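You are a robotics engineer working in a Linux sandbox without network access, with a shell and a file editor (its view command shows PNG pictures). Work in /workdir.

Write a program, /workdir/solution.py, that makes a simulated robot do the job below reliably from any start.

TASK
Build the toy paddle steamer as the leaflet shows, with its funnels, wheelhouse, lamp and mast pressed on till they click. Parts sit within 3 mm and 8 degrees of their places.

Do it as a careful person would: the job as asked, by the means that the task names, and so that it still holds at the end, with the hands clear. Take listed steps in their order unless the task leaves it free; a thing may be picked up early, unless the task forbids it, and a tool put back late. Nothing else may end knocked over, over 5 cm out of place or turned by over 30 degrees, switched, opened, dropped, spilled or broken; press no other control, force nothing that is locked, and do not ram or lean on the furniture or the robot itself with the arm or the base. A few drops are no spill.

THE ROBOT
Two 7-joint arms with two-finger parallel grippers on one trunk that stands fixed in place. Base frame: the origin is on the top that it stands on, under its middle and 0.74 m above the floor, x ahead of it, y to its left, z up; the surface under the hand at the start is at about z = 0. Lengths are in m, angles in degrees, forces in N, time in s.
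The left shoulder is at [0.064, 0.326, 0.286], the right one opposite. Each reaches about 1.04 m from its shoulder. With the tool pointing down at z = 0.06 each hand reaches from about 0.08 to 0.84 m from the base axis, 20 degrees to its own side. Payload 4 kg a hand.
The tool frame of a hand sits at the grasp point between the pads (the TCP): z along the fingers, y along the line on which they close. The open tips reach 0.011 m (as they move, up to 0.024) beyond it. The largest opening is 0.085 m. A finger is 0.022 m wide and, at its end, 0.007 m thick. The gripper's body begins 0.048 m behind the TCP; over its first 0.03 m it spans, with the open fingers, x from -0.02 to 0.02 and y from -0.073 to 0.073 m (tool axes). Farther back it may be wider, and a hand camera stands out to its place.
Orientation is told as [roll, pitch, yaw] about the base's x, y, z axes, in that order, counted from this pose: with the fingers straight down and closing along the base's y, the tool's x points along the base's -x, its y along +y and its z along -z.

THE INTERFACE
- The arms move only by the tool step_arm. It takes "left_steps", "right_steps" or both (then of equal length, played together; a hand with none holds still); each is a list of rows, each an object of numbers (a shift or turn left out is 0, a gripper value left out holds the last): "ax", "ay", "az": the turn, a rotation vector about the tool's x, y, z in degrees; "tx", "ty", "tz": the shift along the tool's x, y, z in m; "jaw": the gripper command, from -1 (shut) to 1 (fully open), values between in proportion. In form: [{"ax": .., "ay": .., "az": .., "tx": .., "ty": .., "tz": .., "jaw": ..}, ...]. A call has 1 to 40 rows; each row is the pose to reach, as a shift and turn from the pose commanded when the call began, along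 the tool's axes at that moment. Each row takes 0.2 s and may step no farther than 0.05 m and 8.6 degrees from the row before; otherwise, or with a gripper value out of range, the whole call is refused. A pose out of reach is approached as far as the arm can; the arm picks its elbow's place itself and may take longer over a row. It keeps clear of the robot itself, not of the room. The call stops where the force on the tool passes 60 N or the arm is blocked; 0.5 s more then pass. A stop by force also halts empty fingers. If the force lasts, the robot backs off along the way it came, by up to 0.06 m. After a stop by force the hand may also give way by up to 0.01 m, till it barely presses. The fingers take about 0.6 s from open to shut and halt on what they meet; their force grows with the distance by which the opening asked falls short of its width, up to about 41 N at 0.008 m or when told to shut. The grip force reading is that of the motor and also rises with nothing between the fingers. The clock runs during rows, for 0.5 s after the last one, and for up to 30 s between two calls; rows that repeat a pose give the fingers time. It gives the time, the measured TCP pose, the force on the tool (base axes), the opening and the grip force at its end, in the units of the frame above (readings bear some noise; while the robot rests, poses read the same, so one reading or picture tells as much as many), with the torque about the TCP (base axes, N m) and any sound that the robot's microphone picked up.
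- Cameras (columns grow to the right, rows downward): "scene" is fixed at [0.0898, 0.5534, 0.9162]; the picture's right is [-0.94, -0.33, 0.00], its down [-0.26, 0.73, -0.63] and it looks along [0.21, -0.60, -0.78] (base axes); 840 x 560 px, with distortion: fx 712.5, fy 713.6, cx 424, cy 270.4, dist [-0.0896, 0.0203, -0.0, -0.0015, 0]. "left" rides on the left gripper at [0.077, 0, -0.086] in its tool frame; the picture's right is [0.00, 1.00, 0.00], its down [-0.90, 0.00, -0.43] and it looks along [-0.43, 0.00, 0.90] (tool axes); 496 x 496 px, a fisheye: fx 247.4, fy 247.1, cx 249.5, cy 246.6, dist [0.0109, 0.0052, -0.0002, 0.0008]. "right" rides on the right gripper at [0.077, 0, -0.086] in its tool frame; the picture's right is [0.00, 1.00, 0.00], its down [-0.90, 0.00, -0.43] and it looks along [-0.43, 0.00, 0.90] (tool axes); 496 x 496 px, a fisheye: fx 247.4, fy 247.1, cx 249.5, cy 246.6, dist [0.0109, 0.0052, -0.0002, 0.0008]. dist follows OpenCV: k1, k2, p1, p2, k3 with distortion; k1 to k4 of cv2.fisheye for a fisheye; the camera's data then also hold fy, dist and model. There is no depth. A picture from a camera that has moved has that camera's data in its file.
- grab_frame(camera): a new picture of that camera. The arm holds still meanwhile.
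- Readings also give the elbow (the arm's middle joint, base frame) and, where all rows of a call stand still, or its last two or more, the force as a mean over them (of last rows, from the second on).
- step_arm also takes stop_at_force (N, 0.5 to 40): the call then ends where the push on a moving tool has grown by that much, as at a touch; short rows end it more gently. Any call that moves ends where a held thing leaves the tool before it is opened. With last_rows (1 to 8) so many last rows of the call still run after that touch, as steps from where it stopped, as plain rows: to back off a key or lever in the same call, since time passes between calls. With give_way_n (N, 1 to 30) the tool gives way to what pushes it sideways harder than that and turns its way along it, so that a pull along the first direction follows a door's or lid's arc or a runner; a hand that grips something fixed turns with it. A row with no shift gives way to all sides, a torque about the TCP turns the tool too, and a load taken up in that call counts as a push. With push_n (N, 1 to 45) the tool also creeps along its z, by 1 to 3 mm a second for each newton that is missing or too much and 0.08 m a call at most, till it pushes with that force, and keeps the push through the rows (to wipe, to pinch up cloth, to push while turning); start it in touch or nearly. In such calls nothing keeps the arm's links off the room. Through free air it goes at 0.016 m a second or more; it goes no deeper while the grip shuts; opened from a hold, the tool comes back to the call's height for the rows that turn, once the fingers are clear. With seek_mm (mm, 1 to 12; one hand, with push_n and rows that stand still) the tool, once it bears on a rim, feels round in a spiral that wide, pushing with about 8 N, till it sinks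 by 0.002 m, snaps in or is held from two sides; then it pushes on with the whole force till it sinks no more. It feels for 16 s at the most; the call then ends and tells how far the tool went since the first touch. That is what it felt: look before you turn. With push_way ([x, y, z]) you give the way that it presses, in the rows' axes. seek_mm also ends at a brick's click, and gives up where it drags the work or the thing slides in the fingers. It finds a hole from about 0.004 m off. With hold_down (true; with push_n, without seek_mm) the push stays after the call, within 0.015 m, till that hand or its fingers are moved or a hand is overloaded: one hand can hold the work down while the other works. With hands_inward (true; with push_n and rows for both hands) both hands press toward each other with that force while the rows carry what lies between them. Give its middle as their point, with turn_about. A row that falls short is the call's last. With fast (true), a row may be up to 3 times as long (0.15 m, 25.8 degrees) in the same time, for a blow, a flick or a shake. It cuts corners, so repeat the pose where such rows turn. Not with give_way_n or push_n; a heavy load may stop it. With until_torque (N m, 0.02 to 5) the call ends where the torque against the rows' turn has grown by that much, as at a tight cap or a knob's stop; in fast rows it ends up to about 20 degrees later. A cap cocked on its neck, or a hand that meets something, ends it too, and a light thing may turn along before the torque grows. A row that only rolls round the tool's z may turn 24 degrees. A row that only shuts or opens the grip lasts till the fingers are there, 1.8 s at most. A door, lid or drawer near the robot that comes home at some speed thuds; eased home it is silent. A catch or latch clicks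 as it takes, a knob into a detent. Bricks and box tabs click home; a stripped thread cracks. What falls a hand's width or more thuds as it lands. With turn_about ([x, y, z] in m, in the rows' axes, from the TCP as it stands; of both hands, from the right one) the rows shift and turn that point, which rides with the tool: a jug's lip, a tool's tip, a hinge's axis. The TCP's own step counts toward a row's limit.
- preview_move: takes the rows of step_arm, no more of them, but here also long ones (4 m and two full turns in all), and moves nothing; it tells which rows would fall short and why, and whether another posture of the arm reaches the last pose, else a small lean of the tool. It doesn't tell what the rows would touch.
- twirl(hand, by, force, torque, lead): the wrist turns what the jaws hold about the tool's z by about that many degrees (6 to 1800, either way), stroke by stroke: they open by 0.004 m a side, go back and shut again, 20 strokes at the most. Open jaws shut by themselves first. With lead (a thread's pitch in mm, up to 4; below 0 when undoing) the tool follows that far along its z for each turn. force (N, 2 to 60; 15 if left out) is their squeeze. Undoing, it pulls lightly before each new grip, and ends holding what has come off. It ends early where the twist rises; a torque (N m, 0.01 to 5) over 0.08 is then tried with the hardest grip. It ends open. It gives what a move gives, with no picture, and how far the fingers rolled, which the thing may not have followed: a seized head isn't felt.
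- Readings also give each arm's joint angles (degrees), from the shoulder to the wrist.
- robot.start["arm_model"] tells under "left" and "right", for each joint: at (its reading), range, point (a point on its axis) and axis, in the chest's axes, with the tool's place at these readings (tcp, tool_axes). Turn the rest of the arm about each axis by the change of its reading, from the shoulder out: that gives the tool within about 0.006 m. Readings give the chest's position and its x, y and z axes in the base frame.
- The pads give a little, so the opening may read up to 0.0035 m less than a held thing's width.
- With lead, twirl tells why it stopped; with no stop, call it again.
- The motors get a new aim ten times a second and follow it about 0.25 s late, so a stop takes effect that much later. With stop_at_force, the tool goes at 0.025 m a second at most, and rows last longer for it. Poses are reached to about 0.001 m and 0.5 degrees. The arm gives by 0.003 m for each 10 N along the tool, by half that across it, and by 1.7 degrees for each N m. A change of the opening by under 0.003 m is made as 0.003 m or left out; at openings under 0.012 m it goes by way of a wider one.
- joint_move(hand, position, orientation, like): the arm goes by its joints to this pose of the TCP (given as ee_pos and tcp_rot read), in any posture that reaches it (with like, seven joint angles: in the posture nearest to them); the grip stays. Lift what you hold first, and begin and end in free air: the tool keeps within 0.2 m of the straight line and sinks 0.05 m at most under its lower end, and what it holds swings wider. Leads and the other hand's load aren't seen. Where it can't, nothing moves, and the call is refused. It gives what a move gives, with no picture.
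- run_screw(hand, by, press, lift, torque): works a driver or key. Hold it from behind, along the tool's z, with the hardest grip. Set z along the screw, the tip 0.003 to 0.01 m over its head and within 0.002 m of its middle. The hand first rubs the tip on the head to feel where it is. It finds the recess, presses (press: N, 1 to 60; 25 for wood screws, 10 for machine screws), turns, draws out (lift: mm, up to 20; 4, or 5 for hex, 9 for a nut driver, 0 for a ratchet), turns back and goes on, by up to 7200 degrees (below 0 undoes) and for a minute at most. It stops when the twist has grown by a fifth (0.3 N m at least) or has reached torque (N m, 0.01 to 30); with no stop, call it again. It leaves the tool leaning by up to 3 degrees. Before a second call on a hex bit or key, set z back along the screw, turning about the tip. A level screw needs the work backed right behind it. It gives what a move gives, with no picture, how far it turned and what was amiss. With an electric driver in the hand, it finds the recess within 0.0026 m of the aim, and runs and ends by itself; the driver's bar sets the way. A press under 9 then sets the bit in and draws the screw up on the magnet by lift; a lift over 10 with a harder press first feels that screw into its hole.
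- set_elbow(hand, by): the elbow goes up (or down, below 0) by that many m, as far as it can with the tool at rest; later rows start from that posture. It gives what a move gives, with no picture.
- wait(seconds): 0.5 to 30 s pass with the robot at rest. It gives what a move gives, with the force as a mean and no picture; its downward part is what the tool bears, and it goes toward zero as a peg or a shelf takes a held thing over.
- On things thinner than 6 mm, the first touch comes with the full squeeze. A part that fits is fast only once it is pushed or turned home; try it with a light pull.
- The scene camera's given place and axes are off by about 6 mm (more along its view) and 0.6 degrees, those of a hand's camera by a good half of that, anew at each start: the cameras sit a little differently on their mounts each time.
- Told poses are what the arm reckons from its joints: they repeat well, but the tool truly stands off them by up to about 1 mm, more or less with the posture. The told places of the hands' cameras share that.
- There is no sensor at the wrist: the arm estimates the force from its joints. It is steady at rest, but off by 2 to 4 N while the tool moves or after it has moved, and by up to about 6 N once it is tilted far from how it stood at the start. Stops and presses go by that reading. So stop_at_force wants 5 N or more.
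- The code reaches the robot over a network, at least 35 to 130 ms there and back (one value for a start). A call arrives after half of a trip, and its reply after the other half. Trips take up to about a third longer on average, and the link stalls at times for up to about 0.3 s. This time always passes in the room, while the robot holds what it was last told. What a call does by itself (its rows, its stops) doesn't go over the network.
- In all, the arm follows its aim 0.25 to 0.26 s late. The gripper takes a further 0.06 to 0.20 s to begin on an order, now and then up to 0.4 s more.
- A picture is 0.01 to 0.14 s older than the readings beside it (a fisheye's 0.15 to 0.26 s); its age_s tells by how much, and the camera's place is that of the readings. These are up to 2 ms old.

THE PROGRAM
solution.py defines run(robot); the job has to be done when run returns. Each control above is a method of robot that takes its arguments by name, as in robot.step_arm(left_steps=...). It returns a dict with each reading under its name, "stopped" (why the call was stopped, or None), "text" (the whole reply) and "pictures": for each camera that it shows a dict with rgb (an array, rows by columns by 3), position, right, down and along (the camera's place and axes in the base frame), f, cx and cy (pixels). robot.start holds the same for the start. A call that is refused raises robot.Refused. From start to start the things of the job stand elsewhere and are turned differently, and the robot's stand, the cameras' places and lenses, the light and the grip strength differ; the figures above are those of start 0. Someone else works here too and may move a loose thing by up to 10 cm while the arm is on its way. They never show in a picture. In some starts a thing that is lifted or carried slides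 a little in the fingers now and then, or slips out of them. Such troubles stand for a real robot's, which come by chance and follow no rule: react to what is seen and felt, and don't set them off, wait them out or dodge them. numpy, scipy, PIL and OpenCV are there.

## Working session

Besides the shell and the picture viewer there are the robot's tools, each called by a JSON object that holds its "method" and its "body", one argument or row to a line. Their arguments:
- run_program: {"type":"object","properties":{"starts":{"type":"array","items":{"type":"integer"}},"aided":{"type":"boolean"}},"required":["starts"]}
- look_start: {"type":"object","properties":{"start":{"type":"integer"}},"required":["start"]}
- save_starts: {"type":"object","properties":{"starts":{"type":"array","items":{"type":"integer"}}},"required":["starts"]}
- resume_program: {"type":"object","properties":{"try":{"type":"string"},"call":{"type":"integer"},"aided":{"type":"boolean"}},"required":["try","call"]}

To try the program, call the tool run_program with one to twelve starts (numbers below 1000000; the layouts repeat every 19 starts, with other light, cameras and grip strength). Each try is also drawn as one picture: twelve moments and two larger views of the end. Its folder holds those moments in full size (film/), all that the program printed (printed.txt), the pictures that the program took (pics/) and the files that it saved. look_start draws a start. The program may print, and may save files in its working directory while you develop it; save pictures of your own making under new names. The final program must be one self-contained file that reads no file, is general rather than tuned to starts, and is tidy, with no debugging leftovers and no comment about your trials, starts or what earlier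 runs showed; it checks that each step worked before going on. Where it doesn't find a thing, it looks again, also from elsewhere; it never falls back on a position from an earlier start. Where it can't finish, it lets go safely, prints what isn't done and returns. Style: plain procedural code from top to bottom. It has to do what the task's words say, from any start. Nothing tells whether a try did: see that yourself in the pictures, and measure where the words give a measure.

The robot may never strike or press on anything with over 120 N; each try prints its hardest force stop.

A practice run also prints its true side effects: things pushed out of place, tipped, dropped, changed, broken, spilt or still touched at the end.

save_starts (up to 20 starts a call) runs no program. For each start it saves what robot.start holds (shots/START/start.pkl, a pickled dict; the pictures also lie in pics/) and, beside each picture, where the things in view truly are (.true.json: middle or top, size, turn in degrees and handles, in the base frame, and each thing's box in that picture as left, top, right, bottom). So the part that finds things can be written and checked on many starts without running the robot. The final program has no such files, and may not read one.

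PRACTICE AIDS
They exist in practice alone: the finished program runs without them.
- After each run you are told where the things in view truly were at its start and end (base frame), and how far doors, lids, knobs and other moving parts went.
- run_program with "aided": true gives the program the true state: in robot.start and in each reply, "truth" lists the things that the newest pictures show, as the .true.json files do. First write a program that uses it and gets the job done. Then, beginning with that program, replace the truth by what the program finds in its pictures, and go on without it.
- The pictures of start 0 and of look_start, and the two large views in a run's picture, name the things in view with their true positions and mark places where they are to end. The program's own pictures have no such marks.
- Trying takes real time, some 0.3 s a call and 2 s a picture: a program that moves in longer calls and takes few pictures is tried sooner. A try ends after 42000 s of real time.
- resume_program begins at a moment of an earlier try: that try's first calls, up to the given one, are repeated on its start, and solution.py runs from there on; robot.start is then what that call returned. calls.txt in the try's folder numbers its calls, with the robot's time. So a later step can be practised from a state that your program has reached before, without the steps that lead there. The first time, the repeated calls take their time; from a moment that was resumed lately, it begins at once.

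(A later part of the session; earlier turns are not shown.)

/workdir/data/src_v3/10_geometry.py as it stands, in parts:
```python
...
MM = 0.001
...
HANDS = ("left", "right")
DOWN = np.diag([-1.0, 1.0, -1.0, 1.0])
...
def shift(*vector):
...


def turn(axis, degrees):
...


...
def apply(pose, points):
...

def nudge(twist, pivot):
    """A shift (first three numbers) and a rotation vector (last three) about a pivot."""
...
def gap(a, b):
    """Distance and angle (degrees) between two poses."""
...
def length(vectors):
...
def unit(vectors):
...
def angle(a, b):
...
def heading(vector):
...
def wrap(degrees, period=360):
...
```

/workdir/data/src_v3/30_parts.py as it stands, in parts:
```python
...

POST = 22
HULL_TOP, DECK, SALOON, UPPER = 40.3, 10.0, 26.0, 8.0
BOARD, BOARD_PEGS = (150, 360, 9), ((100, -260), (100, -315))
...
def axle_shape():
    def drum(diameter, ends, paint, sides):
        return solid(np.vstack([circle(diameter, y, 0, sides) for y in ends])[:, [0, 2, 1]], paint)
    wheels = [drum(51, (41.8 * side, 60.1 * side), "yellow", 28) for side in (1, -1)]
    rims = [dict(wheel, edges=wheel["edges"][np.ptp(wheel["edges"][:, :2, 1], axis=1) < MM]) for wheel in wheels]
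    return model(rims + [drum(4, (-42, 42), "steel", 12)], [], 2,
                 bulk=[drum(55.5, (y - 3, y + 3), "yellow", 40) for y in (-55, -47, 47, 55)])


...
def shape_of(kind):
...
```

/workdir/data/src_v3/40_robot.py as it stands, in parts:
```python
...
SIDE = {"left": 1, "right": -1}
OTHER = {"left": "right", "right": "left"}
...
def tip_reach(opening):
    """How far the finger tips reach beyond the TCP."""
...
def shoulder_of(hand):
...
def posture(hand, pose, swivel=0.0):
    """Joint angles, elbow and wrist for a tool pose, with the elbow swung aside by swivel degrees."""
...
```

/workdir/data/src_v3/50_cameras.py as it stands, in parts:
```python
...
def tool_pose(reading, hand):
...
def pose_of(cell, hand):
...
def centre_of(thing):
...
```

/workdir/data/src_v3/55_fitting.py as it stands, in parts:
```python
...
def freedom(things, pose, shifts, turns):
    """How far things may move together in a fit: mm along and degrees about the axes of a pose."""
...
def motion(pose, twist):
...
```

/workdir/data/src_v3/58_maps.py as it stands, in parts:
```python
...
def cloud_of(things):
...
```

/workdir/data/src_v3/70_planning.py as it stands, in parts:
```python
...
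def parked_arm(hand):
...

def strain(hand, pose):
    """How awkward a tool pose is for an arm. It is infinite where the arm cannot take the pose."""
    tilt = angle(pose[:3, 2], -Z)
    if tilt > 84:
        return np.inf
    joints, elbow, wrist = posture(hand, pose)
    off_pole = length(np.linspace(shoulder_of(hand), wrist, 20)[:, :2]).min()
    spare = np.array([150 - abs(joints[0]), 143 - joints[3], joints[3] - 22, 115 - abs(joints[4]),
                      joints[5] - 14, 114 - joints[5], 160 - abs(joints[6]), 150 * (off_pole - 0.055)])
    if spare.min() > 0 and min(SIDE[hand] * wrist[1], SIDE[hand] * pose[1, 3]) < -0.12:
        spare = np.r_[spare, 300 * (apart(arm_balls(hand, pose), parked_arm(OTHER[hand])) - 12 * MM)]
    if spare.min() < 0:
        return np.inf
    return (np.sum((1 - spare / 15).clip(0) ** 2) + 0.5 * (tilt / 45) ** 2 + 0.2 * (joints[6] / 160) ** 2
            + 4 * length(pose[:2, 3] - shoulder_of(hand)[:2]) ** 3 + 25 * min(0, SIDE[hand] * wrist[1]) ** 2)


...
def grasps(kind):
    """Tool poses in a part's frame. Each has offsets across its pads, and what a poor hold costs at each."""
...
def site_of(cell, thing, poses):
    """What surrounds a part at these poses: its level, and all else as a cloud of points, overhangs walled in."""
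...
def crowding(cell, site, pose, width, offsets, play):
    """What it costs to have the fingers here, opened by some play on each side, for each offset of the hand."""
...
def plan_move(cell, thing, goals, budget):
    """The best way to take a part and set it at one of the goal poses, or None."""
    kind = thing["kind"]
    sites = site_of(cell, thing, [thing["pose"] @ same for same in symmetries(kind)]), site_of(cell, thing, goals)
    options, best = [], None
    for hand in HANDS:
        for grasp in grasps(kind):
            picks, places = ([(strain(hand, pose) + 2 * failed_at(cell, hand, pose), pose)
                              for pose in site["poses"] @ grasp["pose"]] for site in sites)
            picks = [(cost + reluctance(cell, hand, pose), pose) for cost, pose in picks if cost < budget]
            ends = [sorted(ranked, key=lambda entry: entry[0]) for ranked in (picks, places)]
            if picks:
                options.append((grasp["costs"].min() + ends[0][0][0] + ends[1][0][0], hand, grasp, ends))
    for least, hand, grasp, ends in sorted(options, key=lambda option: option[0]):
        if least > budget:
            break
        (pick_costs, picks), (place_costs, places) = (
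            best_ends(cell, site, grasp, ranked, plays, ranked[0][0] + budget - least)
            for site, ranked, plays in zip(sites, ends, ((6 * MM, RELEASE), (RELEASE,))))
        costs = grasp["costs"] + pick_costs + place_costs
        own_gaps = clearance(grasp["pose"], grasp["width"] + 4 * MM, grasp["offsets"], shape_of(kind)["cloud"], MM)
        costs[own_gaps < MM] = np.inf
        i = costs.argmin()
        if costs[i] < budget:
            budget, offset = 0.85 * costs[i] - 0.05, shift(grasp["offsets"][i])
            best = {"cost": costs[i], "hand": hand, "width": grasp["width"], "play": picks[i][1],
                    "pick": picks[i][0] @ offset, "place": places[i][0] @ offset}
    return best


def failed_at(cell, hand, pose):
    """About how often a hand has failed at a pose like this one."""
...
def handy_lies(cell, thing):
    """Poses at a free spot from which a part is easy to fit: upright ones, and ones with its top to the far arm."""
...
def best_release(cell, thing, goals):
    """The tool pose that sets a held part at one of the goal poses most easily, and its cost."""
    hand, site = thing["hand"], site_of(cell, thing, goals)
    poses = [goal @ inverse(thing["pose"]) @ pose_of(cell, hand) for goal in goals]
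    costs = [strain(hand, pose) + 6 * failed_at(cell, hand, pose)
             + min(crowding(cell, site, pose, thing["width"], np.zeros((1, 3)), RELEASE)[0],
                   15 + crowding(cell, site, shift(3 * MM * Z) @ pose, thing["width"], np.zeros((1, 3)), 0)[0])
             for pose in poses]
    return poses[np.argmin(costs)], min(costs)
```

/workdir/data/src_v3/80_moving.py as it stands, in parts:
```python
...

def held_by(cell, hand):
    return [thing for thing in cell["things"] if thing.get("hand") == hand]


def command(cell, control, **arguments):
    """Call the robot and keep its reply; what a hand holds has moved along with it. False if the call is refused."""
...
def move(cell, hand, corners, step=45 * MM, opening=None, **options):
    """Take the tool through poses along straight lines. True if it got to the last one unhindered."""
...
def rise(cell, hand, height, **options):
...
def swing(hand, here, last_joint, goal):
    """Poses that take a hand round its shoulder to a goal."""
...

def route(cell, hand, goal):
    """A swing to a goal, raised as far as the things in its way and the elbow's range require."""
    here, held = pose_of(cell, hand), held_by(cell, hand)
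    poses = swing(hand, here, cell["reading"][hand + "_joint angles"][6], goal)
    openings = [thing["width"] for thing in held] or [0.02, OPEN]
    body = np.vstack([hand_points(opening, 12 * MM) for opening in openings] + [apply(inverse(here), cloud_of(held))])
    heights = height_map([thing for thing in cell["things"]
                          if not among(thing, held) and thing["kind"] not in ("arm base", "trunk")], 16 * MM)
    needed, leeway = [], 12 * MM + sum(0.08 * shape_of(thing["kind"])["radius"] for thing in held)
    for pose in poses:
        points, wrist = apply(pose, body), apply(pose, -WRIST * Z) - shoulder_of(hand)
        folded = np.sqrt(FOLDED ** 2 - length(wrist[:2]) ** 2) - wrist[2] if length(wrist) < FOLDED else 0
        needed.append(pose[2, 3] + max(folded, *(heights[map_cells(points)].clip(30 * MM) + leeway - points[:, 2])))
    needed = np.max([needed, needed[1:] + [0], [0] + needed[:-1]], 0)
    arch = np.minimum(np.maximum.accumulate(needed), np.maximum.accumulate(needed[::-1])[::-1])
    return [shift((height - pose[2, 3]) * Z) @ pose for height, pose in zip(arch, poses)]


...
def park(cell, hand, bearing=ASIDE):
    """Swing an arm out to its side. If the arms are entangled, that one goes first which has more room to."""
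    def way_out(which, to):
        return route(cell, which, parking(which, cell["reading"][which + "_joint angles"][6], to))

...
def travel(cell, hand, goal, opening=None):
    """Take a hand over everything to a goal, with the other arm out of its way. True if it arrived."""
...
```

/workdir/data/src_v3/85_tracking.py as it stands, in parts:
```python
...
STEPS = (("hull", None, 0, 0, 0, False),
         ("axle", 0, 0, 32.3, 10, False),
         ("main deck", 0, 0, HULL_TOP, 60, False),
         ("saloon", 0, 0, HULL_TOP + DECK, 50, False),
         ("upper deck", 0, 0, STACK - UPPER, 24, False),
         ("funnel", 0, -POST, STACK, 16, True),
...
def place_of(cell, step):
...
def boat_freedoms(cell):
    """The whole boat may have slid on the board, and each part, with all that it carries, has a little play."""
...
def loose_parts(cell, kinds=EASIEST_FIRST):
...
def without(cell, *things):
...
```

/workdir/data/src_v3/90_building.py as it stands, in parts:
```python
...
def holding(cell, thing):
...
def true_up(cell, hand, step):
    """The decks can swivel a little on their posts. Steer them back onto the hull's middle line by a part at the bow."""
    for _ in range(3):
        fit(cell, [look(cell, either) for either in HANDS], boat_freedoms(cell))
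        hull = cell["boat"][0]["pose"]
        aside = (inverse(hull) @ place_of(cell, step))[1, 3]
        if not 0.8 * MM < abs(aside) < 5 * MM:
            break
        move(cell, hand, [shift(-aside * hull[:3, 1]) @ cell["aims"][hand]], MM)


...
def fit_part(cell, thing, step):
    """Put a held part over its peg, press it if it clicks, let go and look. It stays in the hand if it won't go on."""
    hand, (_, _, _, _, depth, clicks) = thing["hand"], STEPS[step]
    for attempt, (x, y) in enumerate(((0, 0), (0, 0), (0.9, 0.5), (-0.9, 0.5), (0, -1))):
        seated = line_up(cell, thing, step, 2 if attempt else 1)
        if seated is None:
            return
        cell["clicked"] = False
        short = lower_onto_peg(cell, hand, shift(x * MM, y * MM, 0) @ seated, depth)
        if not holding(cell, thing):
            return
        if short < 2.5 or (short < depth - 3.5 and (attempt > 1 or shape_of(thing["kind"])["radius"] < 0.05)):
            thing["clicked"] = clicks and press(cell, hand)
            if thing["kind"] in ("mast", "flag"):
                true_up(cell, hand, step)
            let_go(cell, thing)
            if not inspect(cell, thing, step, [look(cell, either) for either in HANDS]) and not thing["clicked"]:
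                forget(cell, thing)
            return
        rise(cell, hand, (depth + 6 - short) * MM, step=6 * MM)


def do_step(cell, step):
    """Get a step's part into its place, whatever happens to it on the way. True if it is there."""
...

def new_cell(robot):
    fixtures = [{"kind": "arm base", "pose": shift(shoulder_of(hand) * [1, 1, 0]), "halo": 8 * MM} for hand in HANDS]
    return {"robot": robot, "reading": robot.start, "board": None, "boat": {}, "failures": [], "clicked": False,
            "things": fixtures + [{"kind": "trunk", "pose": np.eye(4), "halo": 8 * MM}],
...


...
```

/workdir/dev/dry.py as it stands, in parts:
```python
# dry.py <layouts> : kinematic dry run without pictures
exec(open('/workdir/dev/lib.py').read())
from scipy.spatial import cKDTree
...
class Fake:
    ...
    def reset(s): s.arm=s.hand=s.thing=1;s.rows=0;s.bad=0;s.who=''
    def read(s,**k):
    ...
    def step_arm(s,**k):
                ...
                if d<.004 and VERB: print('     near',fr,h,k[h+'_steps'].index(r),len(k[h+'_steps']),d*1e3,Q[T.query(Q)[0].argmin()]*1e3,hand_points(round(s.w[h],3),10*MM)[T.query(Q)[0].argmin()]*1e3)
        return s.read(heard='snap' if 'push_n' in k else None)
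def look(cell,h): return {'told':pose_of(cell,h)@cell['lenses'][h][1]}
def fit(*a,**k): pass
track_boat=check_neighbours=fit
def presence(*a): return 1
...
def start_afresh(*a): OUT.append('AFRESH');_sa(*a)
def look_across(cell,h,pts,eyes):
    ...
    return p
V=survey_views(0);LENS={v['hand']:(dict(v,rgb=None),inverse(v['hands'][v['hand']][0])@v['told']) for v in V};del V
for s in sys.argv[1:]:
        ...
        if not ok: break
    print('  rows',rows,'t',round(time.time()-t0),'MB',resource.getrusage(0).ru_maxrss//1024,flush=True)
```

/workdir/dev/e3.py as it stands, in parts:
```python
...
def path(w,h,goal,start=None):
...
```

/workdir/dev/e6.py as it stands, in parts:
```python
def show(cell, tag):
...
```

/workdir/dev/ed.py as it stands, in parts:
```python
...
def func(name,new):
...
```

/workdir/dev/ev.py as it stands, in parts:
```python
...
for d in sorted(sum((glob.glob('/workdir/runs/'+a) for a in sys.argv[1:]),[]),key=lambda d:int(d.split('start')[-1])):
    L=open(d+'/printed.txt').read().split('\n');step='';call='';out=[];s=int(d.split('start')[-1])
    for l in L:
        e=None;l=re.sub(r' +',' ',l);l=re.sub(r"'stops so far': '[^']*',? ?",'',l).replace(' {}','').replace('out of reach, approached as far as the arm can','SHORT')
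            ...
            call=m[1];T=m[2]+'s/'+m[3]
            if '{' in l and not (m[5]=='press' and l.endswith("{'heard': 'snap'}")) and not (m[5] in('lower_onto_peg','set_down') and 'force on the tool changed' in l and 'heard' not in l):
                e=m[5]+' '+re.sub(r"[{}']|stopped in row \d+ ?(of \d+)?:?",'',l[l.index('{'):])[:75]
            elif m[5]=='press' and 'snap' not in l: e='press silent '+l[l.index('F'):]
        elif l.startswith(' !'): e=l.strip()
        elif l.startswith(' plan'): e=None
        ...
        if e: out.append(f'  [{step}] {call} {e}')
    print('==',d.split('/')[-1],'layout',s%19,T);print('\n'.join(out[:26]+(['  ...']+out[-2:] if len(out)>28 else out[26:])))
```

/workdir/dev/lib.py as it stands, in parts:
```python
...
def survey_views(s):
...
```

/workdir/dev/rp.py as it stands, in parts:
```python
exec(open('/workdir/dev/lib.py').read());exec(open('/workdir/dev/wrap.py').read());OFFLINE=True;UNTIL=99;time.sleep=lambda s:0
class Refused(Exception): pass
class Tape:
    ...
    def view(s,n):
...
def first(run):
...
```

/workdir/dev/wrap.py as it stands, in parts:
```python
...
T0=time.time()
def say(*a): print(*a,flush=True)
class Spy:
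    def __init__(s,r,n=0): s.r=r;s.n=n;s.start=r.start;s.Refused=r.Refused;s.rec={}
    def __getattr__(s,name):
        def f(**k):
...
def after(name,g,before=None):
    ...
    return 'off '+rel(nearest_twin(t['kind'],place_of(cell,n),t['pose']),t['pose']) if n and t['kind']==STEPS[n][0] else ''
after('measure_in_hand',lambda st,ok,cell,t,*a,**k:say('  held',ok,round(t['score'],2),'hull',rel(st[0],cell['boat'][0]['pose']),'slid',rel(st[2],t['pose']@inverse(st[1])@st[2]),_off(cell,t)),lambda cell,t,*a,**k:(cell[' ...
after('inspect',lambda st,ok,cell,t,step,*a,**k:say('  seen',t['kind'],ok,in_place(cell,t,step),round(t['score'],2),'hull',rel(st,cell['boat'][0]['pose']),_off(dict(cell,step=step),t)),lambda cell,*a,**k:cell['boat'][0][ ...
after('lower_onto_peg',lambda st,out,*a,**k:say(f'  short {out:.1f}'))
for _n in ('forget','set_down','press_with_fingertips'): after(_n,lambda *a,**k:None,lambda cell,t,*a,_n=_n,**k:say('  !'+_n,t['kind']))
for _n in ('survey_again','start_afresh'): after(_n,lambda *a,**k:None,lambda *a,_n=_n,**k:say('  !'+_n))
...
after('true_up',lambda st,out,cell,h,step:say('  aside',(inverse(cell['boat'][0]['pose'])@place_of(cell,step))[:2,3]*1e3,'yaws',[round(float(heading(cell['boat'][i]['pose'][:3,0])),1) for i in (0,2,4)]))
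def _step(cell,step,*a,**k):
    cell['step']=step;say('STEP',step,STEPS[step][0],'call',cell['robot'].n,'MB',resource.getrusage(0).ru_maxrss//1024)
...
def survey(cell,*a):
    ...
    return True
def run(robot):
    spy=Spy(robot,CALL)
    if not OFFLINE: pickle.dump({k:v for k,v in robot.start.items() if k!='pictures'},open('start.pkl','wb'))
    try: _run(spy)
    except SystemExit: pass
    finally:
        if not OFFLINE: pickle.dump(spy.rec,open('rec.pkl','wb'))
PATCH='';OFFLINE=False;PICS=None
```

```bash
cd /workdir && cat > /tmp/e.py <<'E'
import sys;sys.path.insert(0,'/workdir/dev');from ed import *
func('press','''
def push_of(cell, hand):
    return cell["reading"][hand + "_wrist_force"][2]


def press(cell, hand):
    """Push straight down, a little harder at a time, till there is a click. Then take the push off."""
    for _ in range(32):
        if not cell["clicked"] and push_of(cell, hand) < 47:
            move(cell, hand, [shift(-1.5 * MM * Z) @ cell["aims"][hand]], MM)
    for _ in range(4):
        command(cell, "wait", seconds=0.5)
        if push_of(cell, hand) < 8:
            break
        move(cell, hand, [shift(0.25 * MM * push_of(cell, hand) * Z) @ cell["aims"][hand]])
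    cell["aims"][hand] = pose_of(cell, hand)
    return cell["clicked"]
''')
func('press_with_fingertips','''
def poise_fingertips(cell, thing, poses, back):
    """Shut a hand and bring it to the handiest of these poses at a part, but some way back. Gives hand and pose."""
    site = site_of(cell, thing, [thing["pose"]])
    hand, pose = min(product(HANDS, poses), key=lambda choice: strain(*choice) + 6 * failed_at(cell, *choice)
                     + min(9, crowding(cell, site, choice[1], 0, np.zeros((1, 3)), 0)[0]))
    if travel(cell, hand, shift(back) @ pose, 0):
        return hand, pose
    start_afresh(cell, hand, pose)
    return None, None


def press_with_fingertips(cell, thing):
    """Press a part that stands on its peg home with the shut fingers."""
    top = apply(thing["pose"], shape_of(thing["kind"])["corners"][:, 2].max() * Z)
    poses = [shift(top + tip_reach(0) * Z) @ turn(Z, yaw) @ DOWN for yaw in range(0, 360, 30)]
    hand, pose = poise_fingertips(cell, thing, poses, 12 * MM * Z)
    if hand:
        cell["clicked"] = False
        move(cell, hand, [shift(-2 * MM * Z) @ pose], 2 * MM, stop_at_force=7)
        thing.update(clicked=press(cell, hand), pressed=thing.get("pressed", 0) + 1)
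        rise(cell, hand, 30 * MM)
''')
sub('90','''if thing["kind"] in ("mast", "flag"):''','''if thing["kind"] in ("lamp", "mast", "flag"):''',
'''"""The decks can swivel a little on their posts. Steer them back onto the hull's middle line by a part at the bow."""''',
'''"""The decks can swivel a little on their posts. Steer one back onto the hull's middle line by a part on it."""''',
'''def new_cell(robot):''','''def axle_offset(cell):
    """Look at the wheels from two sides. Gives how far the axle has slid along its slot."""
    axle, views, fits = cell["boat"][1], [], []
    for hand in HANDS:
        views.append(look_across(cell, hand, cloud_of([axle])[::40], [view["told"][:3, 3] for view in views]))
    track_boat(cell, views)
    for guess in (-3, 0, 3):
        freedoms = boat_freedoms(cell)
        axle["pose"] = axle["pose"] @ shift(0, guess * MM, 0)
        fit(cell, views, freedoms + [freedom([axle], axle["pose"], (0, 3, 0), 0)])
        fits.append((axle["matched"], (inverse(place_of(cell, 1)) @ axle["pose"])[1, 3]))
    return max(fits)[1]


def centre_axle(cell):
    """Pressing on the boat can shift the axle. Push it back by the face of a wheel. True if it is in the middle."""
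    cell["failures"], aside = [], axle_offset(cell)
    for _ in range(4):
        if abs(aside) < 1.3 * MM:
            break
        outward = np.sign(aside) * place_of(cell, 1)[:3, 1]
        face = place_of(cell, 1)[:3, 3] + (WHEEL_FACE + 11) * MM * outward + (tip_reach(0) - 5 * MM) * Z
        poses = [shift(face) @ turn(Z, heading(outward) + yaw) @ DOWN for yaw in (0, 180)]
        hand, pose = poise_fingertips(cell, cell["boat"][1], poses, 14 * MM * outward)
        if hand:
            move(cell, hand, [pose], 2 * MM, stop_at_force=8)
            move(cell, hand, [shift(8 * MM * outward) @ pose])
            rise(cell, hand, 60 * MM, step=15 * MM)
        aside = axle_offset(cell)
    return abs(aside) < 2.5 * MM


def new_cell(robot):''')
sub('30','POST = 22\n','POST, WHEEL_FACE = 22, 60.1\n','(41.8 * side, 60.1 * side)','(41.8 * side, WHEEL_FACE * side)')
func('run','''
def run(robot):
    cell = new_cell(robot)
    if survey(cell, 0 * Z) or survey(cell, 0.03 * (Z - X)):
        for step in range(len(cell["boat"]), len(STEPS)):
            if not do_step(cell, step):
                break
    faults = [kind + " not fitted" for step, (kind, *_) in enumerate(STEPS) if step not in cell["boat"]]
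    faults += [thing["kind"] + " did not click" for step, thing in cell["boat"].items()
               if STEPS[step][5] and not thing.get("clicked")]
    if 1 in cell["boat"] and not centre_axle(cell):
        faults.append("axle not centred")
    for hand in HANDS:
        park(cell, hand)
    print("Not done: " + ", ".join(faults) if faults else "The steamer is built.")
''')
func('measure_in_hand','''
def find_in_fingers(cell, thing, views, pads):
    """Try the ways that a held part may have slid or swung between the pads, the slighter ones first."""
    others, tries = without(cell, thing), []
    for tilts in ((0, -14, 14), (-28, 28, -42, 42)):
        for x, z, tilt in product((0, -6, 6), (0, -6, 6), tilts):
            twist = np.array([x * MM, 0, z * MM, 0, np.radians(tilt), 0])
            slid = dict(thing, pose=motion(pads, twist) @ thing["pose"])
            fit(others, views, [freedom([slid], pads, (3, 1, 3), (1, 5, 3))], (8, 5, 3, 2))
            slid["score"] = presence(others, views, slid)
            unlikely = min(0.12, np.divide(gap(slid["pose"], thing["pose"]), (0.08, 200)).sum())
            tries.append((slid["score"] - unlikely, slid))
        best = max(tries, key=itemgetter(0))[1]
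        if best["score"] > 0.4:
            break
    thing.update(best)


def measure_in_hand(cell, thing, landmarks, sides):
    """Find how a held part sits in the fingers, and where the boat is, from both hands. False if it does not show."""
    hand, skin = thing["hand"], shape_of(thing["kind"])["skin"]
    views = [look(cell, hand)]
    points = np.vstack([apply(thing["pose"], skin[::len(skin) // 40]), landmarks])
    for _ in range(sides):
        views.append(look_across(cell, OTHER[hand], points, [view["told"][:3, 3] for view in views]))
    if not holding(cell, thing):
        return False
    pads = pose_of(cell, hand) @ shift(0, 0, tip_reach(thing["width"]) - 5 * MM)
    find_in_fingers(cell, thing, views, pads)
    track_boat(cell, views)
    fit(cell, views, boat_freedoms(cell) + [freedom([thing], pads, (2, 0.7, 2), (0.7, 3, 2))], (3, 2, 2))
    return thing["score"] > 0.25
''')
sub('80','''def route(cell, hand, goal):''','''def eased(hand, pose):
    """A pose, leant about its TCP as far as the wrist's range requires."""
    for _ in range(5):
        joints, elbow, wrist = posture(hand, pose)
        if joints[5] < 115:
            break
        lean = unit(np.cross(pose[:3, 2], wrist - elbow)) * np.radians(0.7 * (joints[5] - 113))
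        pose = nudge(np.r_[0 * Z, lean], pose[:3, 3]) @ pose
    return pose


def route(cell, hand, goal):''','''sum(0.08 * shape_of(thing["kind"])["radius"] for thing in held)''','''sum(0.45 * shape_of(thing["kind"])["radius"] for thing in held)''',
'''return [shift((height - pose[2, 3]) * Z) @ pose for height, pose in zip(arch, poses)]''','''return [eased(hand, shift((height - pose[2, 3]) * Z) @ pose) for height, pose in zip(arch, poses)]''')
sub('70','''def strain(hand, pose):
    """How awkward a tool pose is for an arm. It is infinite where the arm cannot take the pose."""''','''def strain(hand, pose, room=12 * MM):
    """How awkward a tool pose is for an arm: infinitely, if it cannot take it and leave the other arm some room."""''',
'parked_arm(OTHER[hand])) - 12 * MM)]','parked_arm(OTHER[hand])) - room)]',
'''            picks, places = ([(strain(hand, pose) + 2 * failed_at(cell, hand, pose), pose)
                              for pose in site["poses"] @ grasp["pose"]] for site in sites)''','''            picks, places = ([(strain(hand, pose, room * MM) + 2 * failed_at(cell, hand, pose), pose)
                              for pose in site["poses"] @ grasp["pose"]] for site, room in zip(sites, (12, 55)))''',
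'costs = [strain(hand, pose) + 6 * failed_at','costs = [strain(hand, pose, 45 * MM) + 6 * failed_at')
sub('/workdir/dev/wrap.py',"def say(*a): print(*a,flush=True)","def say(*a):\n    if OFFLINE: print(*a,flush=True)\n    else:\n        with open('log.txt','a') as f: print(*a,file=f)",
"def _step(","after('axle_offset',lambda st,out,cell:say(f'  axle offset {out*1e3:.1f}',cell['robot'].n))\nafter('centre_axle',lambda *a:None,lambda cell:_step(cell,0))\ndef _step(")
sub('/workdir/dev/ev.py',"L=open(d+'/printed.txt').read().split('\\n')","L=''.join(open(f).read() for f in glob.glob(d+'/log.txt')+[d+'/printed.txt']).split('\\n')",
"            elif m[5]=='press' and 'snap' not in l: e='press silent '+l[l.index('F'):]\n","            if m[5]=='press' and 'snap' in l: clicks.append(l[l.index('F'):].split(']')[0].split()[-1])\n",
"out=[];s=","out=[];clicks=[];s=","'layout',s%19,T)","'layout',s%19,T,'clicks at',*clicks)","m[5] in('lower_onto_peg','set_down')","m[5] in('down','set_down')",
"elif l.startswith(' !'): e=l.strip()","elif l.startswith(' !'): e=l.strip() if 'forget mast' not in l else None")
sub('/workdir/dev/dry.py',"'snap' if 'push_n' in k else None","'snap' if fr=='press' else None")
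E
python /tmp/e.py; cat > /tmp/q.py <<'E'
exec(open('/workdir/dev/rp.py').read())
T=Tape('017_start111',0);P=tool_pose(T.rec[235][1],'left');print(T.rec[235][1]['left_joint angles'],posture('left',P)[0])
for dz in (0,.05,.1):
    Q=shift(0,0,dz)@P;E=eased('left',Q);print(posture('left',Q)[0],posture('left',E)[0],gap(Q,E))
print(len(cloud_of([{'kind':'axle','pose':np.eye(4)}])))
E
python /tmp/q.py
```

```text
[4.8, 58.4, -5.9, 55.7, -2.2, 117.7, -8.9] [  7.3  58.1   0.   55.9  -5.1 117.9  -5.9]
[  7.3  58.1   0.   55.9  -5.1 117.9  -5.9] [  7.3  55.4   0.   59.   -5.1 114.   -5.8] (np.float64(5.551115123125783e-17), np.float64(3.423440994054853))
[  7.3  55.1   0.   52.7  -5.5 124.   -6.6] [  7.1  47.8   0.   60.9  -5.3 113.6  -6.3] (np.float64(7.850462293418876e-17), np.float64(9.583913841201031))
[  7.3  52.9   0.   47.9  -6.  131.   -7.5] [  6.9  40.9   0.   61.   -5.6 114.1  -6.9] (np.float64(1.1102230246251565e-16), np.float64(15.859444610216691))
1582
```

```bash
cd /workdir && python - <<'E'
import sys;sys.path.insert(0,'/workdir/dev');from ed import *
sub('/workdir/dev/dry.py',"    print('  rows',rows","""    for side in (1,-1):
        OUT=[];R.reset();ANS=[.004*side,0];centre_axle(cell);print('  axle',side,*OUT,f"arm{R.arm*1e3:.0f} hand{R.hand*1e3:.0f} thing{R.thing*1e3:.0f}{R.who} bad{R.bad}")
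    print('  rows',rows""","V=survey_views(0)","""_ao,_pf=axle_offset,poise_fingertips
def axle_offset(cell): cell['boat'][1]['matched']=1;_ao(cell);return ANS.pop(0)
def poise_fingertips(cell,t,*a):
    h,p=_pf(cell,t,*a);OUT.append(h and f"{h} {heading(p[:3,0]):.0f} s{strain(h,p):.1f} c{crowding(cell,site_of(cell,t,[t['pose']]),p,0,np.zeros((1,3)),0)[0]:.1f}");return h,p
V=survey_views(0)""")
E
export OMP_NUM_THREADS=1; (timeout 570 python dev/dry.py 0 3 16 2 > /tmp/a1 2>&1 &  timeout 570 python dev/dry.py 13 18 14 1 > /tmp/a2 2>&1; wait; cat /tmp/a1 /tmp/a2)
```

```text
== 0
  axle 1 obs(0.55,25cm,0) obs(0.30,19cm,54) right -0 s0.5 c0.2 obs(0.50,27cm,0) obs(0.30,19cm,53) arm37 hand52 thing7travel bad0
  axle -1 obs(0.50,27cm,0) obs(0.30,19cm,53) right 180 s0.4 c0.2 obs(0.50,27cm,0) obs(0.30,19cm,53) arm29 hand32 thing11travel bad0
  rows 1785 t 119 MB 150
== 3
  6  funn:l4.0(40,52) funn:l3.5(40,52) obs(0.42,17cm,108) arm32 hand39 thing8travel bad0
  9  whee:l2.1(8,8)->[314. 271.] whee:l1.6(8,8)->[314. 271.] whee:r4.3(22,68) whee:r3.8(22,68) obs(0.47,18cm,121) arm55 hand70 thing18travel bad0
  15  barr:r1.3(0,0) barr:r0.8(0,0) obs(0.40,31cm,56) arm39 hand52 thing7travel bad0
  axle 1 obs(0.55,25cm,0) obs(0.38,25cm,78) right -0 s0.5 c0.2 obs(0.50,27cm,0) obs(0.30,19cm,53) arm50 hand53 thing7travel bad0
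  axle -1 obs(0.50,27cm,0) obs(0.30,19cm,53) right 180 s0.4 c0.2 obs(0.50,27cm,0) obs(0.30,19cm,53) arm29 hand32 thing11travel bad0
  rows 1901 t 122 MB 154
== 16
  12  lamp:l5.1(23,67)->[355. 278.] lamp:l4.6(23,67)->[355. 278.] lamp:l1.8(8,7) lamp:l1.3(8,7) obs(0.47,22cm,112) arm32 hand41 thing10travel bad6
  15  barr:r2.4(38,38) barr:r1.9(38,38) obs(0.31,18cm,95) arm41 hand54 thing5travel bad0
  axle 1 obs(0.57,25cm,0) obs(0.35,24cm,50) right 0 s0.4 c0.2 obs(0.55,31cm,0) obs(0.30,19cm,51) arm40 hand51 thing7travel bad0
  axle -1 obs(0.55,31cm,0) obs(0.30,19cm,51) right -180 s0.3 c0.2 obs(0.47,23cm,0) obs(0.20,23cm,56) arm64 hand68 thing11travel bad0
  rows 2023 t 133 MB 154
== 2
  12  lamp:l6.0(68,22) lamp:l5.5(68,22) obs(0.58,20cm,105) arm39 hand57 thing15travel bad13
  axle 1 obs(0.57,28cm,0) obs(0.30,19cm,45) right 0 s0.4 c0.2 obs(0.50,28cm,0) obs(0.23,22cm,55) arm42 hand48 thing7travel bad0
  axle -1 obs(0.50,28cm,0) obs(0.23,22cm,55) right -180 s0.3 c0.2 obs(0.50,28cm,0) obs(0.30,19cm,45) arm38 hand52 thing11travel bad0
  rows 1790 t 128 MB 155
== 13
  1  salo:l1.5(8,8)->[369. 189.] salo:l1.0(8,8)->[369. 189.] axle:l1.5(4,0) axle:l1.0(4,0) obs(0.56,20cm,48) arm67 hand85 thing12travel bad0
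  12  lamp:l2.5(30,30)->[357. 199.] lamp:l2.0(30,30)->[357. 199.] lamp:r4.3(15,75) lamp:r3.8(15,75) obs(0.47,18cm,136) arm39 hand51 thing12travel bad0
  15  barr:r1.3(0,0) barr:r0.8(0,0) obs(0.25,29cm,45) arm42 hand54 thing7travel bad0
  axle 1 obs(0.38,25cm,0) obs(0.35,28cm,50) right 0 s0.4 c0.2 obs(0.50,27cm,0) obs(0.30,19cm,53) arm51 hand56 thing7travel bad0
  axle -1 obs(0.50,27cm,0) obs(0.30,19cm,53) right -180 s0.3 c0.2 obs(0.50,27cm,0) obs(0.30,19cm,53) arm29 hand31 thing11travel bad0
  rows 2070 t 131 MB 150
== 18
  12  lamp:l1.1(15,15)->[359. 265.] lamp:l0.6(15,15)->[359. 265.] lamp:r6.0(22,68) lamp:r5.5(22,68) obs(0.54,16cm,132) arm32 hand48 thing11travel bad0
  axle 1 obs(0.57,19cm,0) obs(0.33,31cm,68) right 0 s0.4 c0.2 obs(0.50,19cm,0) obs(0.23,22cm,54) arm34 hand41 thing7travel bad0
  axle -1 obs(0.50,19cm,0) obs(0.23,22cm,54) right -180 s0.3 c0.2 obs(0.47,23cm,0) obs(0.20,23cm,73) arm35 hand41 thing12travel bad0
  rows 1933 t 156 MB 154
== 14
  9  whee:l4.6(67,23) whee:l4.1(67,23) obs(0.26,30cm,51) arm33 hand54 thing1000 bad9
  axle 1 obs(0.57,27cm,0) obs(0.30,19cm,53) right -0 s0.5 c0.2 obs(0.50,27cm,0) obs(0.30,19cm,53) arm22 hand43 thing7travel bad0
  axle -1 obs(0.50,27cm,0) obs(0.30,19cm,53) right 180 s0.4 c0.2 obs(0.50,27cm,0) obs(0.30,19cm,53) arm29 hand32 thing11travel bad0
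  rows 1762 t 140 MB 154
```

```bash
cd /workdir && export OMP_NUM_THREADS=1; (timeout 570 python dev/dry.py 16:12 2:12 > /tmp/a1 2>&1 &  timeout 570 python dev/dry.py 14:9 16:9 > /tmp/a2 2>&1; wait; cat /tmp/a1 /tmp/a2)
```

```text
== 16
     bad move left [369.56 278.7  279.18] [ -44.    9.    0.  136.  -60.   71. -176.]
     bad travel left [355.88 276.32 291.49] [-47.   8.   0. 136. -58.  75. 178.]
  12  lamp:l5.1(23,67)->[355. 278.] lamp:l4.6(23,67)->[355. 278.] lamp:l1.8(8,7) lamp:l1.3(8,7) obs(0.47,22cm,112) arm32 hand41 thing10travel bad6
  axle 1 obs(0.55,23cm,0) obs(0.35,28cm,85) right 0 s0.4 c0.2 obs(0.55,31cm,0) obs(0.30,19cm,51) arm40 hand51 thing7travel bad0
  axle -1 obs(0.55,31cm,0) obs(0.30,19cm,51) right -180 s0.3 c0.2 obs(0.47,23cm,0) obs(0.20,23cm,56) arm64 hand68 thing11travel bad0
  rows 254 t 33 MB 126
== 2
     bad move left [271.61 316.99 329.83] [ 81.  -2.   0. 136.  42.  92. 176.]
     bad move left [250.67 305.07 150.9 ] [ 94.  47.   0. 149.  48.  56. 167.]
     bad travel left [250.67 305.07 141.9 ] [ 94.  49.   0. 149.  49.  55. 165.]
     bad travel left [266.71 289.88 344.39] [ 92.  -2.   0. 136.  42.  95. 179.]
  12  lamp:l6.0(68,22) lamp:l5.5(68,22) obs(0.58,17cm,112) arm43 hand54 thing1000 bad13
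  axle 1 obs(0.55,23cm,0) obs(0.33,27cm,80) right 0 s0.4 c0.2 obs(0.55,31cm,0) obs(0.30,19cm,51) arm40 hand52 thing7travel bad0
  axle -1 obs(0.55,31cm,0) obs(0.30,19cm,51) right -180 s0.3 c0.2 obs(0.47,23cm,0) obs(0.40,31cm,76) arm49 hand63 thing11travel bad0
  rows 207 t 22 MB 126
== 14
     bad move left [412.43 317.64 295.32] [ 50.   5.   0. 136.  68.  66. 178.]
     bad move left [410.92 290.99 125.53] [ 60.  52.   0. 145.  92.  67. 161.]
     bad travel left [423.19 249.3  261.98] [  58.   14.    0.  135.   72.   63. -179.]
  9  whee:l4.6(67,23) whee:l4.1(67,23) obs(0.49,24cm,29) arm62 hand73 thing25look_across bad9
  axle 1 obs(0.57,27cm,0) obs(0.33,26cm,94) right -0 s0.5 c0.2 obs(0.50,27cm,0) obs(0.30,19cm,53) arm50 hand58 thing7travel bad0
  axle -1 obs(0.50,27cm,0) obs(0.30,19cm,53) right 180 s0.4 c0.2 obs(0.50,27cm,0) obs(0.30,19cm,53) arm29 hand32 thing11travel bad0
  rows 188 t 15 MB 129
== 16
  9  whee:l5.4(53,38) whee:l4.9(53,38) obs(0.49,24cm,77) arm30 hand68 thing16travel bad0
  axle 1 obs(0.55,23cm,0) obs(0.35,28cm,85) right 0 s0.4 c0.2 obs(0.55,31cm,0) obs(0.30,19cm,51) arm26 hand51 thing7travel bad0
  axle -1 obs(0.55,31cm,0) obs(0.30,19cm,51) right -180 s0.3 c0.2 obs(0.47,23cm,0) obs(0.20,23cm,56) arm64 hand68 thing11travel bad0
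  rows 120 t 15 MB 130
```

```bash
cd /workdir && cat > /tmp/e.py <<'E'
import sys;sys.path.insert(0,'/workdir/dev');from ed import *
func('eased','''
def eased(hand, pose, last_joint):
    """A pose, leant and rolled about its TCP as far as the wrist's range requires."""
    for _ in range(4):
        joints, elbow, wrist = posture(hand, pose)
        lean = unit(np.cross(pose[:3, 2], wrist - elbow)) * np.radians(0.7 * max(0, joints[5] - 114))
        roll = last_joint + wrap(joints[6] - last_joint)
        pose = nudge(np.r_[0 * Z, lean], pose[:3, 3]) @ pose @ turn(Z, SIDE[hand] * (np.clip(roll, -166, 166) - roll))
    return pose
''')
sub('80','''    poses = swing(hand, here, cell["reading"][hand + "_joint angles"][6], goal)
''','''    poses = swing(hand, here, last_joint_of(cell, hand), goal)
''','''    return [eased(hand, shift((height - pose[2, 3]) * Z) @ pose) for height, pose in zip(arch, poses)]''',
'''    rolls = np.linspace(last_joint_of(cell, hand), posture(hand, goal)[0][6], len(poses))
    return [eased(hand, shift((height - pose[2, 3]) * Z) @ pose, roll) for height, pose, roll in zip(arch, poses, rolls)]''',
'cell["reading"][which + "_joint angles"][6]','last_joint_of(cell, which)',
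'def held_by(','''def last_joint_of(cell, hand):
    return cell["reading"][hand + "_joint angles"][6]


def held_by(''')
sub('70','''    spare = np.array([150 - abs(joints[0]), 143 - joints[3], joints[3] - 22,''','''    folded = length(np.maximum(wrist - shoulder_of(hand), [-1, -1, 0]))
    spare = np.array([150 - abs(joints[0]), 180 * (folded - 0.254), joints[3] - 22,''')
E
python /tmp/e.py; export OMP_NUM_THREADS=1; (timeout 570 python dev/dry.py 16:12 2:12 > /tmp/a1 2>&1 &  timeout 570 python dev/dry.py 14:9 > /tmp/a2 2>&1; wait; cat /tmp/a1 /tmp/a2) | grep -v axle
(python dev/dry.py 4 5 6 7 8 15 > /tmp/a1 2>&1 &  python dev/dry.py 9 10 11 12 17 1 > /tmp/a2 2>&1 & ) ; sleep 500; cat /tmp/a1 /tmp/a2 | grep -v "^  axle"
```

```text
== 16
  12  lamp:l1.8(0,15)->[370. 259.] lamp:l1.3(0,15)->[370. 259.] lamp:r5.8(22,68) lamp:r5.3(22,68) obs(0.56,18cm,128) arm103 hand1000 thing11travel bad0
  rows 159 t 45 MB 126
== 2
  12  lamp:r6.1(15,75) lamp:r5.6(15,75) obs(0.51,16cm,139) arm33 hand46 thing12travel bad0
  rows 86 t 21 MB 126
== 14
     bad travel right [417.4  159.08 129.82] [  55.   34.   -0.  110.  134.    2. -176.]
  9  whee:r4.5(45,45) whee:r4.0(45,45) obs(0.45,18cm,112) arm86 hand97 thing14travel bad2
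  rows 94 t 15 MB 129
== 4
  12  lamp:l1.8(15,15)->[371. 261.] lamp:l1.3(15,15)->[371. 261.] lamp:r5.8(22,68) lamp:r5.3(22,68) obs(0.56,15cm,139) arm46 hand57 thing11travel bad0
  15  barr:r1.4(0,0) barr:r0.9(0,0) obs(0.40,31cm,56) arm48 hand56 thing7travel bad0
  rows 1695 t 127 MB 151
== 5
  1  salo:l1.4(15,15)->[300. 280.] salo:l0.9(15,15)->[300. 280.] axle:l1.6(18,0) axle:l1.1(18,0) obs(0.52,30cm,56) arm41 hand48 thing12travel bad0
  9  whee:l2.0(38,45)->[315. 241.] whee:l1.5(38,45)->[315. 241.] whee:l4.2(30,60)->[292. 212.] whee:l3.7(30,60)->[292. 212.] whee:l10.0(45,45) whee:l9.7(45,45) obs(0.34,32cm,47) arm37 hand47 thing14travel bad0
  12  lamp:l1.2(11,15)->[363. 267.] lamp:l0.7(11,15)->[363. 267.] lamp:r6.0(22,68) lamp:r5.5(22,68) obs(0.54,18cm,128) arm56 hand72 thing11travel bad0
  rows 2165 t 150 MB 155
== 6
  1  salo:r1.0(15,15)->[ 299. -287.] salo:r0.5(15,15)->[ 299. -287.] axle:l1.5(13,0) axle:l1.0(13,0) obs(0.56,19cm,53) arm38 hand42 thing12travel bad0
  4  uppe:l6.3(15,15) uppe:l5.8(15,15) obs(0.55,23cm,82) arm9 hand87 thing22park bad0
  9  whee:l1.5(42,15)->[355. 243.] whee:l1.0(42,15)->[355. 243.] whee:l5.1(30,60)->[355. 255.] whee:l4.6(30,60)->[355. 255.] whee:l1.5(8,7) whee:l1.0(8,7) obs(0.55,24cm,54) arm22 hand48 thing15travel bad0
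  15  barr:r1.2(4,8) barr:r0.7(4,8) obs(0.40,29cm,77) arm40 hand53 thing7travel bad0
  17  flag:r1.5(7,7) flag:r1.0(7,7) obs(0.54,30cm,30) arm56 hand67 thing13travel bad0
  rows 2011 t 118 MB 155
== 9
  9  whee:r7.0(22,67)->[363. 236.] whee:r6.5(22,67)->[363. 236.] whee:l1.4(8,8) whee:l0.9(8,8) obs(0.53,32cm,37) arm64 hand65 thing16travel bad0
  15  barr:r1.3(15,15) barr:r0.8(15,15) obs(0.31,26cm,83) arm59 hand73 thing6travel bad0
  rows 1836 t 125 MB 150
== 10
  1  salo:l2.9(7,8)->[382. 280.] salo:l2.4(7,8)->[382. 280.] axle:l1.5(30,0) axle:l1.0(30,0) obs(0.59,23cm,69) arm57 hand69 thing12travel bad0
  9  whee:l1.3(8,8)->[365. 251.] whee:l0.8(8,8)->[365. 251.] whee:l6.1(53,38) whee:l5.6(53,38) obs(0.47,27cm,67) arm38 hand55 thing15travel bad0
  17  flag:r2.9(37,37) flag:r2.4(37,37) obs(0.16,30cm,37) arm39 hand42 thing15travel bad0
  rows 2039 t 147 MB 155
== 11
  2  main:r2.3(1,0) main:r1.8(1,0) obs(0.57,24cm,64) arm13 hand40 thing12park bad0
  9  whee:r6.8(22,67)->[333. 236.] whee:r6.3(22,67)->[333. 236.] whee:l1.5(8,8) whee:l1.0(8,8) obs(0.53,32cm,37) arm62 hand76 thing14travel bad0
  15  barr:r2.6(14,15) barr:r2.2(22,23) obs(0.38,18cm,84) arm43 hand54 thing8travel bad0
  rows 1858 t 141 MB 155
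```

```bash
cd /workdir && head -5 dev/lib.py | cut -c1-250; sleep 280; cat /tmp/a1 /tmp/a2 | grep -v "^  axle" | awk '/== (7|8|15|12|17|1)$/{f=1} /== (4|5|6|9|10|11)$/{f=0} f'
```

```text
import time,glob,sys,pickle,json
sys.path.insert(0,'/workdir/dev')
for f in sorted(glob.glob('/workdir/src/*.py')): exec(compile(open(f).read(),f,'exec'))
from show import sheet
np.set_printoptions(precision=2,suppress=True,linewidth=190)
== 7
  rows 1788 t 130 MB 155
== 8
  9  whee:l5.2(53,38) whee:l4.7(53,38) obs(0.47,32cm,74) arm44 hand55 thing16travel bad0
  12  lamp:l2.3(17,8)->[359. 264.] lamp:l1.8(17,8)->[359. 264.] lamp:r6.0(22,68) lamp:r5.5(22,68) obs(0.49,16cm,132) arm32 hand47 thing11travel bad0
  15  barr:r1.2(4,8) barr:r0.7(4,8) obs(0.33,26cm,77) arm60 hand73 thing7travel bad0
  rows 1812 t 144 MB 155
== 15
  15  barr:r1.3(15,15) barr:r0.8(15,15) obs(0.42,29cm,84) arm42 hand55 thing6travel bad0
  rows 1956 t 133 MB 155
== 12
  15  barr:r1.6(22,23) barr:r1.1(22,23) obs(0.31,18cm,83) arm42 hand53 thing6travel bad0
  rows 1617 t 133 MB 155
== 17
  1  salo:l1.5(8,8)->[358. 300.] salo:l1.0(8,8)->[358. 300.] axle:l1.5(27,0) axle:l1.0(27,0) obs(0.59,23cm,69) arm57 hand69 thing12travel bad0
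  12  lamp:l1.8(15,15)->[360. 265.] lamp:l1.2(22,23)->[359. 268.] lamp:r6.0(22,68) lamp:r5.5(22,68) obs(0.51,16cm,132) arm32 hand48 thing11travel bad0
  15  barr:r1.3(0,0) barr:r0.8(0,0) obs(0.27,20cm,35) arm49 hand59 thing8travel bad0
  rows 1963 t 125 MB 155
== 1
  12  lamp:l1.6(8,8)->[366. 264.] lamp:l1.1(8,8)->[366. 264.] lamp:r5.8(22,68) lamp:r5.3(22,68) obs(0.56,15cm,139) arm46 hand57 thing11travel bad0
  15  barr:r1.5(0,0) barr:r1.0(0,0) obs(0.35,31cm,56) arm43 hand52 thing7travel bad0
  rows 1793 t 149 MB 155
```

```bash
cd /workdir && cat > /tmp/d.py <<'E'
s=open('/workdir/dev/dry.py').read().replace("V=survey_views(0)","""_sd=set_down
def desc(t): return f"at {(centre_of(t)*1e3).round()} z-axis {t['pose'][:3,2].round(2)} x-axis {t['pose'][:3,0].round(2)}"
def set_down(cell,t):
    _sd(cell,t);print('   laid',desc(t))
_ho=hover_over
def hover_over(cell,t,step):
    print('   hover',t['kind'],desc(t),'| others',[(q['kind'][:6],(centre_of(q)[:2]*1e3).round().tolist()) for q in loose_parts(cell) if q is not t and centre_of(q)[1]>0]);return _ho(cell,t,step)
def centre_axle(c): pass
V=survey_views(0)""")
exec(s)
E
export OMP_NUM_THREADS=1; python /tmp/d.py 5:9 | grep -v "^  axle" &  python /tmp/d.py 6:9 > /tmp/a2; wait;  grep -v "^  axle" /tmp/a2
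```

```text
== 5
   hover wheelhouse at [133. 274.  17.] z-axis [-0.56  0.82 -0.15] x-axis [-0.25  0.01  0.97] | others [('orange', [197.0, 81.0]), ('roof', [409.0, 250.0]), ('lamp', [340.0, 370.0])]
   laid at [306. 220.  24.] z-axis [-0.41 -0.91  0.  ] x-axis [0. 0. 1.]
   hover wheelhouse at [306. 220.  24.] z-axis [-0.41 -0.91  0.  ] x-axis [0. 0. 1.] | others [('orange', [197.0, 81.0]), ('roof', [409.0, 250.0]), ('lamp', [340.0, 370.0])]
   laid at [306. 220.  24.] z-axis [-0.41 -0.91  0.  ] x-axis [0. 0. 1.]
   hover wheelhouse at [306. 220.  24.] z-axis [-0.41 -0.91  0.  ] x-axis [0. 0. 1.] | others [('orange', [197.0, 81.0]), ('roof', [409.0, 250.0]), ('lamp', [340.0, 370.0])]
   laid at [306. 220.  24.] z-axis [-0.41 -0.91  0.  ] x-axis [0. 0. 1.]
   hover wheelhouse at [306. 220.  24.] z-axis [-0.41 -0.91  0.  ] x-axis [0. 0. 1.] | others [('orange', [197.0, 81.0]), ('roof', [409.0, 250.0]), ('lamp', [340.0, 370.0])]
  9  whee:l2.0(38,45)->[315. 241.] whee:l1.5(38,45)->[315. 241.] whee:l4.2(30,60)->[292. 212.] whee:l3.7(30,60)->[292. 212.] whee:l10.0(45,45) whee:l9.7(45,45) obs(0.34,32cm,47) arm37 hand40 thing14travel bad0
  rows 274 t 14 MB 129
== 6
   hover wheelhouse at [287. 364.  16.] z-axis [-0.19  0.87 -0.45] x-axis [-0.1   0.44  0.89] | others [('orange', [264.0, 144.0]), ('roof', [416.0, 335.0]), ('lamp', [247.0, 234.0])]
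   laid at [355. 241.  24.] z-axis [-0.21 -0.98  0.  ] x-axis [0. 0. 1.]
   hover wheelhouse at [355. 241.  24.] z-axis [-0.21 -0.98  0.  ] x-axis [0. 0. 1.] | others [('orange', [264.0, 144.0]), ('roof', [416.0, 335.0]), ('lamp', [247.0, 234.0])]
     arms take left 5 [351.36 224.69  47.08] [330. -50. 190.] 0.008374129147191614
     arms take left 6 [351.36 224.69  42.59] [330. -50. 190.] 0.0062541556250991365
     arms take left 7 [351.36 224.69  38.11] [330. -50. 190.] 0.0042933832682368195
     arms set_fingers left 0 [351.36 224.69  38.11] [330. -50. 190.] 0.0042933832682368195
     arms rise left 0 [351.36 224.69  46.44] [330. -50. 190.] 0.0042933832682368195
   laid at [355. 241.  31.] z-axis [ 0. -0.  1.] x-axis [0. 1. 0.]
   hover wheelhouse at [355. 241.  31.] z-axis [ 0. -0.  1.] x-axis [0. 1. 0.] | others [('orange', [264.0, 144.0]), ('roof', [416.0, 335.0]), ('lamp', [247.0, 234.0])]
  9  whee:l1.5(42,15)->[355. 243.] whee:l1.0(42,15)->[355. 243.] whee:l5.1(30,60)->[355. 255.] whee:l4.6(30,60)->[355. 255.] whee:l1.5(8,7) whee:l1.0(8,7) obs(0.55,24cm,54) arm4 hand26 thing15travel bad0
  rows 274 t 10 MB 129
```

```bash
cd /workdir && cat > /tmp/d2.py <<'E'
s=open('/tmp/d.py').read().replace("    _sd(cell,t);print","""    for g in handy_lies(cell,t):
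        p,c=best_release(cell,t,g);print('    release',len(g),g[0][:3,3]*1e3,c,[round(strain(t['hand'],q@inverse(t['pose'])@pose_of(cell,t['hand'])),1) for q in g])
    _sd(cell,t)
    for h in HANDS:
        best=sorted([(round(strain(h,t['pose']@g['pose']),1)+round(strain(h,place_of(cell,9)@g['pose'],.055),1),round(strain(h,t['pose']@g['pose']),1),round(angle((t['pose']@g['pose'])[:3,2],-Z)),g['width']) for g in grasps('wheelhouse')])[:5];print('    ',h,[tuple(map(float,b)) for b in best])
    print""")
exec(s)
E
python /tmp/d2.py 5:9 | grep -v "^  axle" | sed 's/np.float64//g' | head -14
```

```text
== 5
   hover wheelhouse at [133. 274.  17.] z-axis [-0.56  0.82 -0.15] x-axis [-0.25  0.01  0.97] | others [('orange', [197.0, 81.0]), ('roof', [409.0, 250.0]), ('lamp', [340.0, 370.0])]
    release 12 [305.88 219.74   9.  ] inf [inf, inf, inf, inf, inf, inf, inf, inf, inf, inf, inf, inf]
    release 6 [319.75 236.82  26.  ] 0.5907890410632628 [inf, inf, inf, (0.6), (0.6), (0.7)]
     left [(3.0, 1.9, 82.0, 0.034), (3.3, 1.6, 75.0, 0.034), (3.7, 1.3, 67.0, 0.034), (4.0, 1.0, 60.0, 0.034), (4.4, 0.8, 53.0, 0.034)]
     right [(inf, 1.5, 15.0, 0.034), (inf, 1.8, 8.0, 0.034), (inf, 2.2, 0.0, 0.034), (inf, 2.3, 22.0, 0.034), (inf, 2.7, 8.0, 0.034)]
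   laid at [306. 220.  24.] z-axis [-0.41 -0.91  0.  ] x-axis [0. 0. 1.]
   hover wheelhouse at [306. 220.  24.] z-axis [-0.41 -0.91  0.  ] x-axis [0. 0. 1.] | others [('orange', [197.0, 81.0]), ('roof', [409.0, 250.0]), ('lamp', [340.0, 370.0])]
    release 12 [305.88 219.74   9.  ] inf [inf, inf, inf, inf, inf, inf, inf, inf, inf, inf, inf, inf]
    release 6 [319.75 236.82  26.  ] 0.4955973790475642 [inf, inf, inf, (0.8), (0.4), (0.3)]
     left [(3.0, 1.9, 82.0, 0.034), (3.3, 1.6, 75.0, 0.034), (3.7, 1.3, 67.0, 0.034), (4.0, 1.0, 60.0, 0.034), (4.4, 0.8, 53.0, 0.034)]
     right [(inf, 1.5, 15.0, 0.034), (inf, 1.8, 8.0, 0.034), (inf, 2.2, 0.0, 0.034), (inf, 2.3, 22.0, 0.034), (inf, 2.7, 8.0, 0.034)]
   laid at [306. 220.  24.] z-axis [-0.41 -0.91  0.  ] x-axis [0. 0. 1.]
   hover wheelhouse at [306. 220.  24.] z-axis [-0.41 -0.91  0.  ] x-axis [0. 0. 1.] | others [('orange', [197.0, 81.0]), ('roof', [409.0, 250.0]), ('lamp', [340.0, 370.0])]
```

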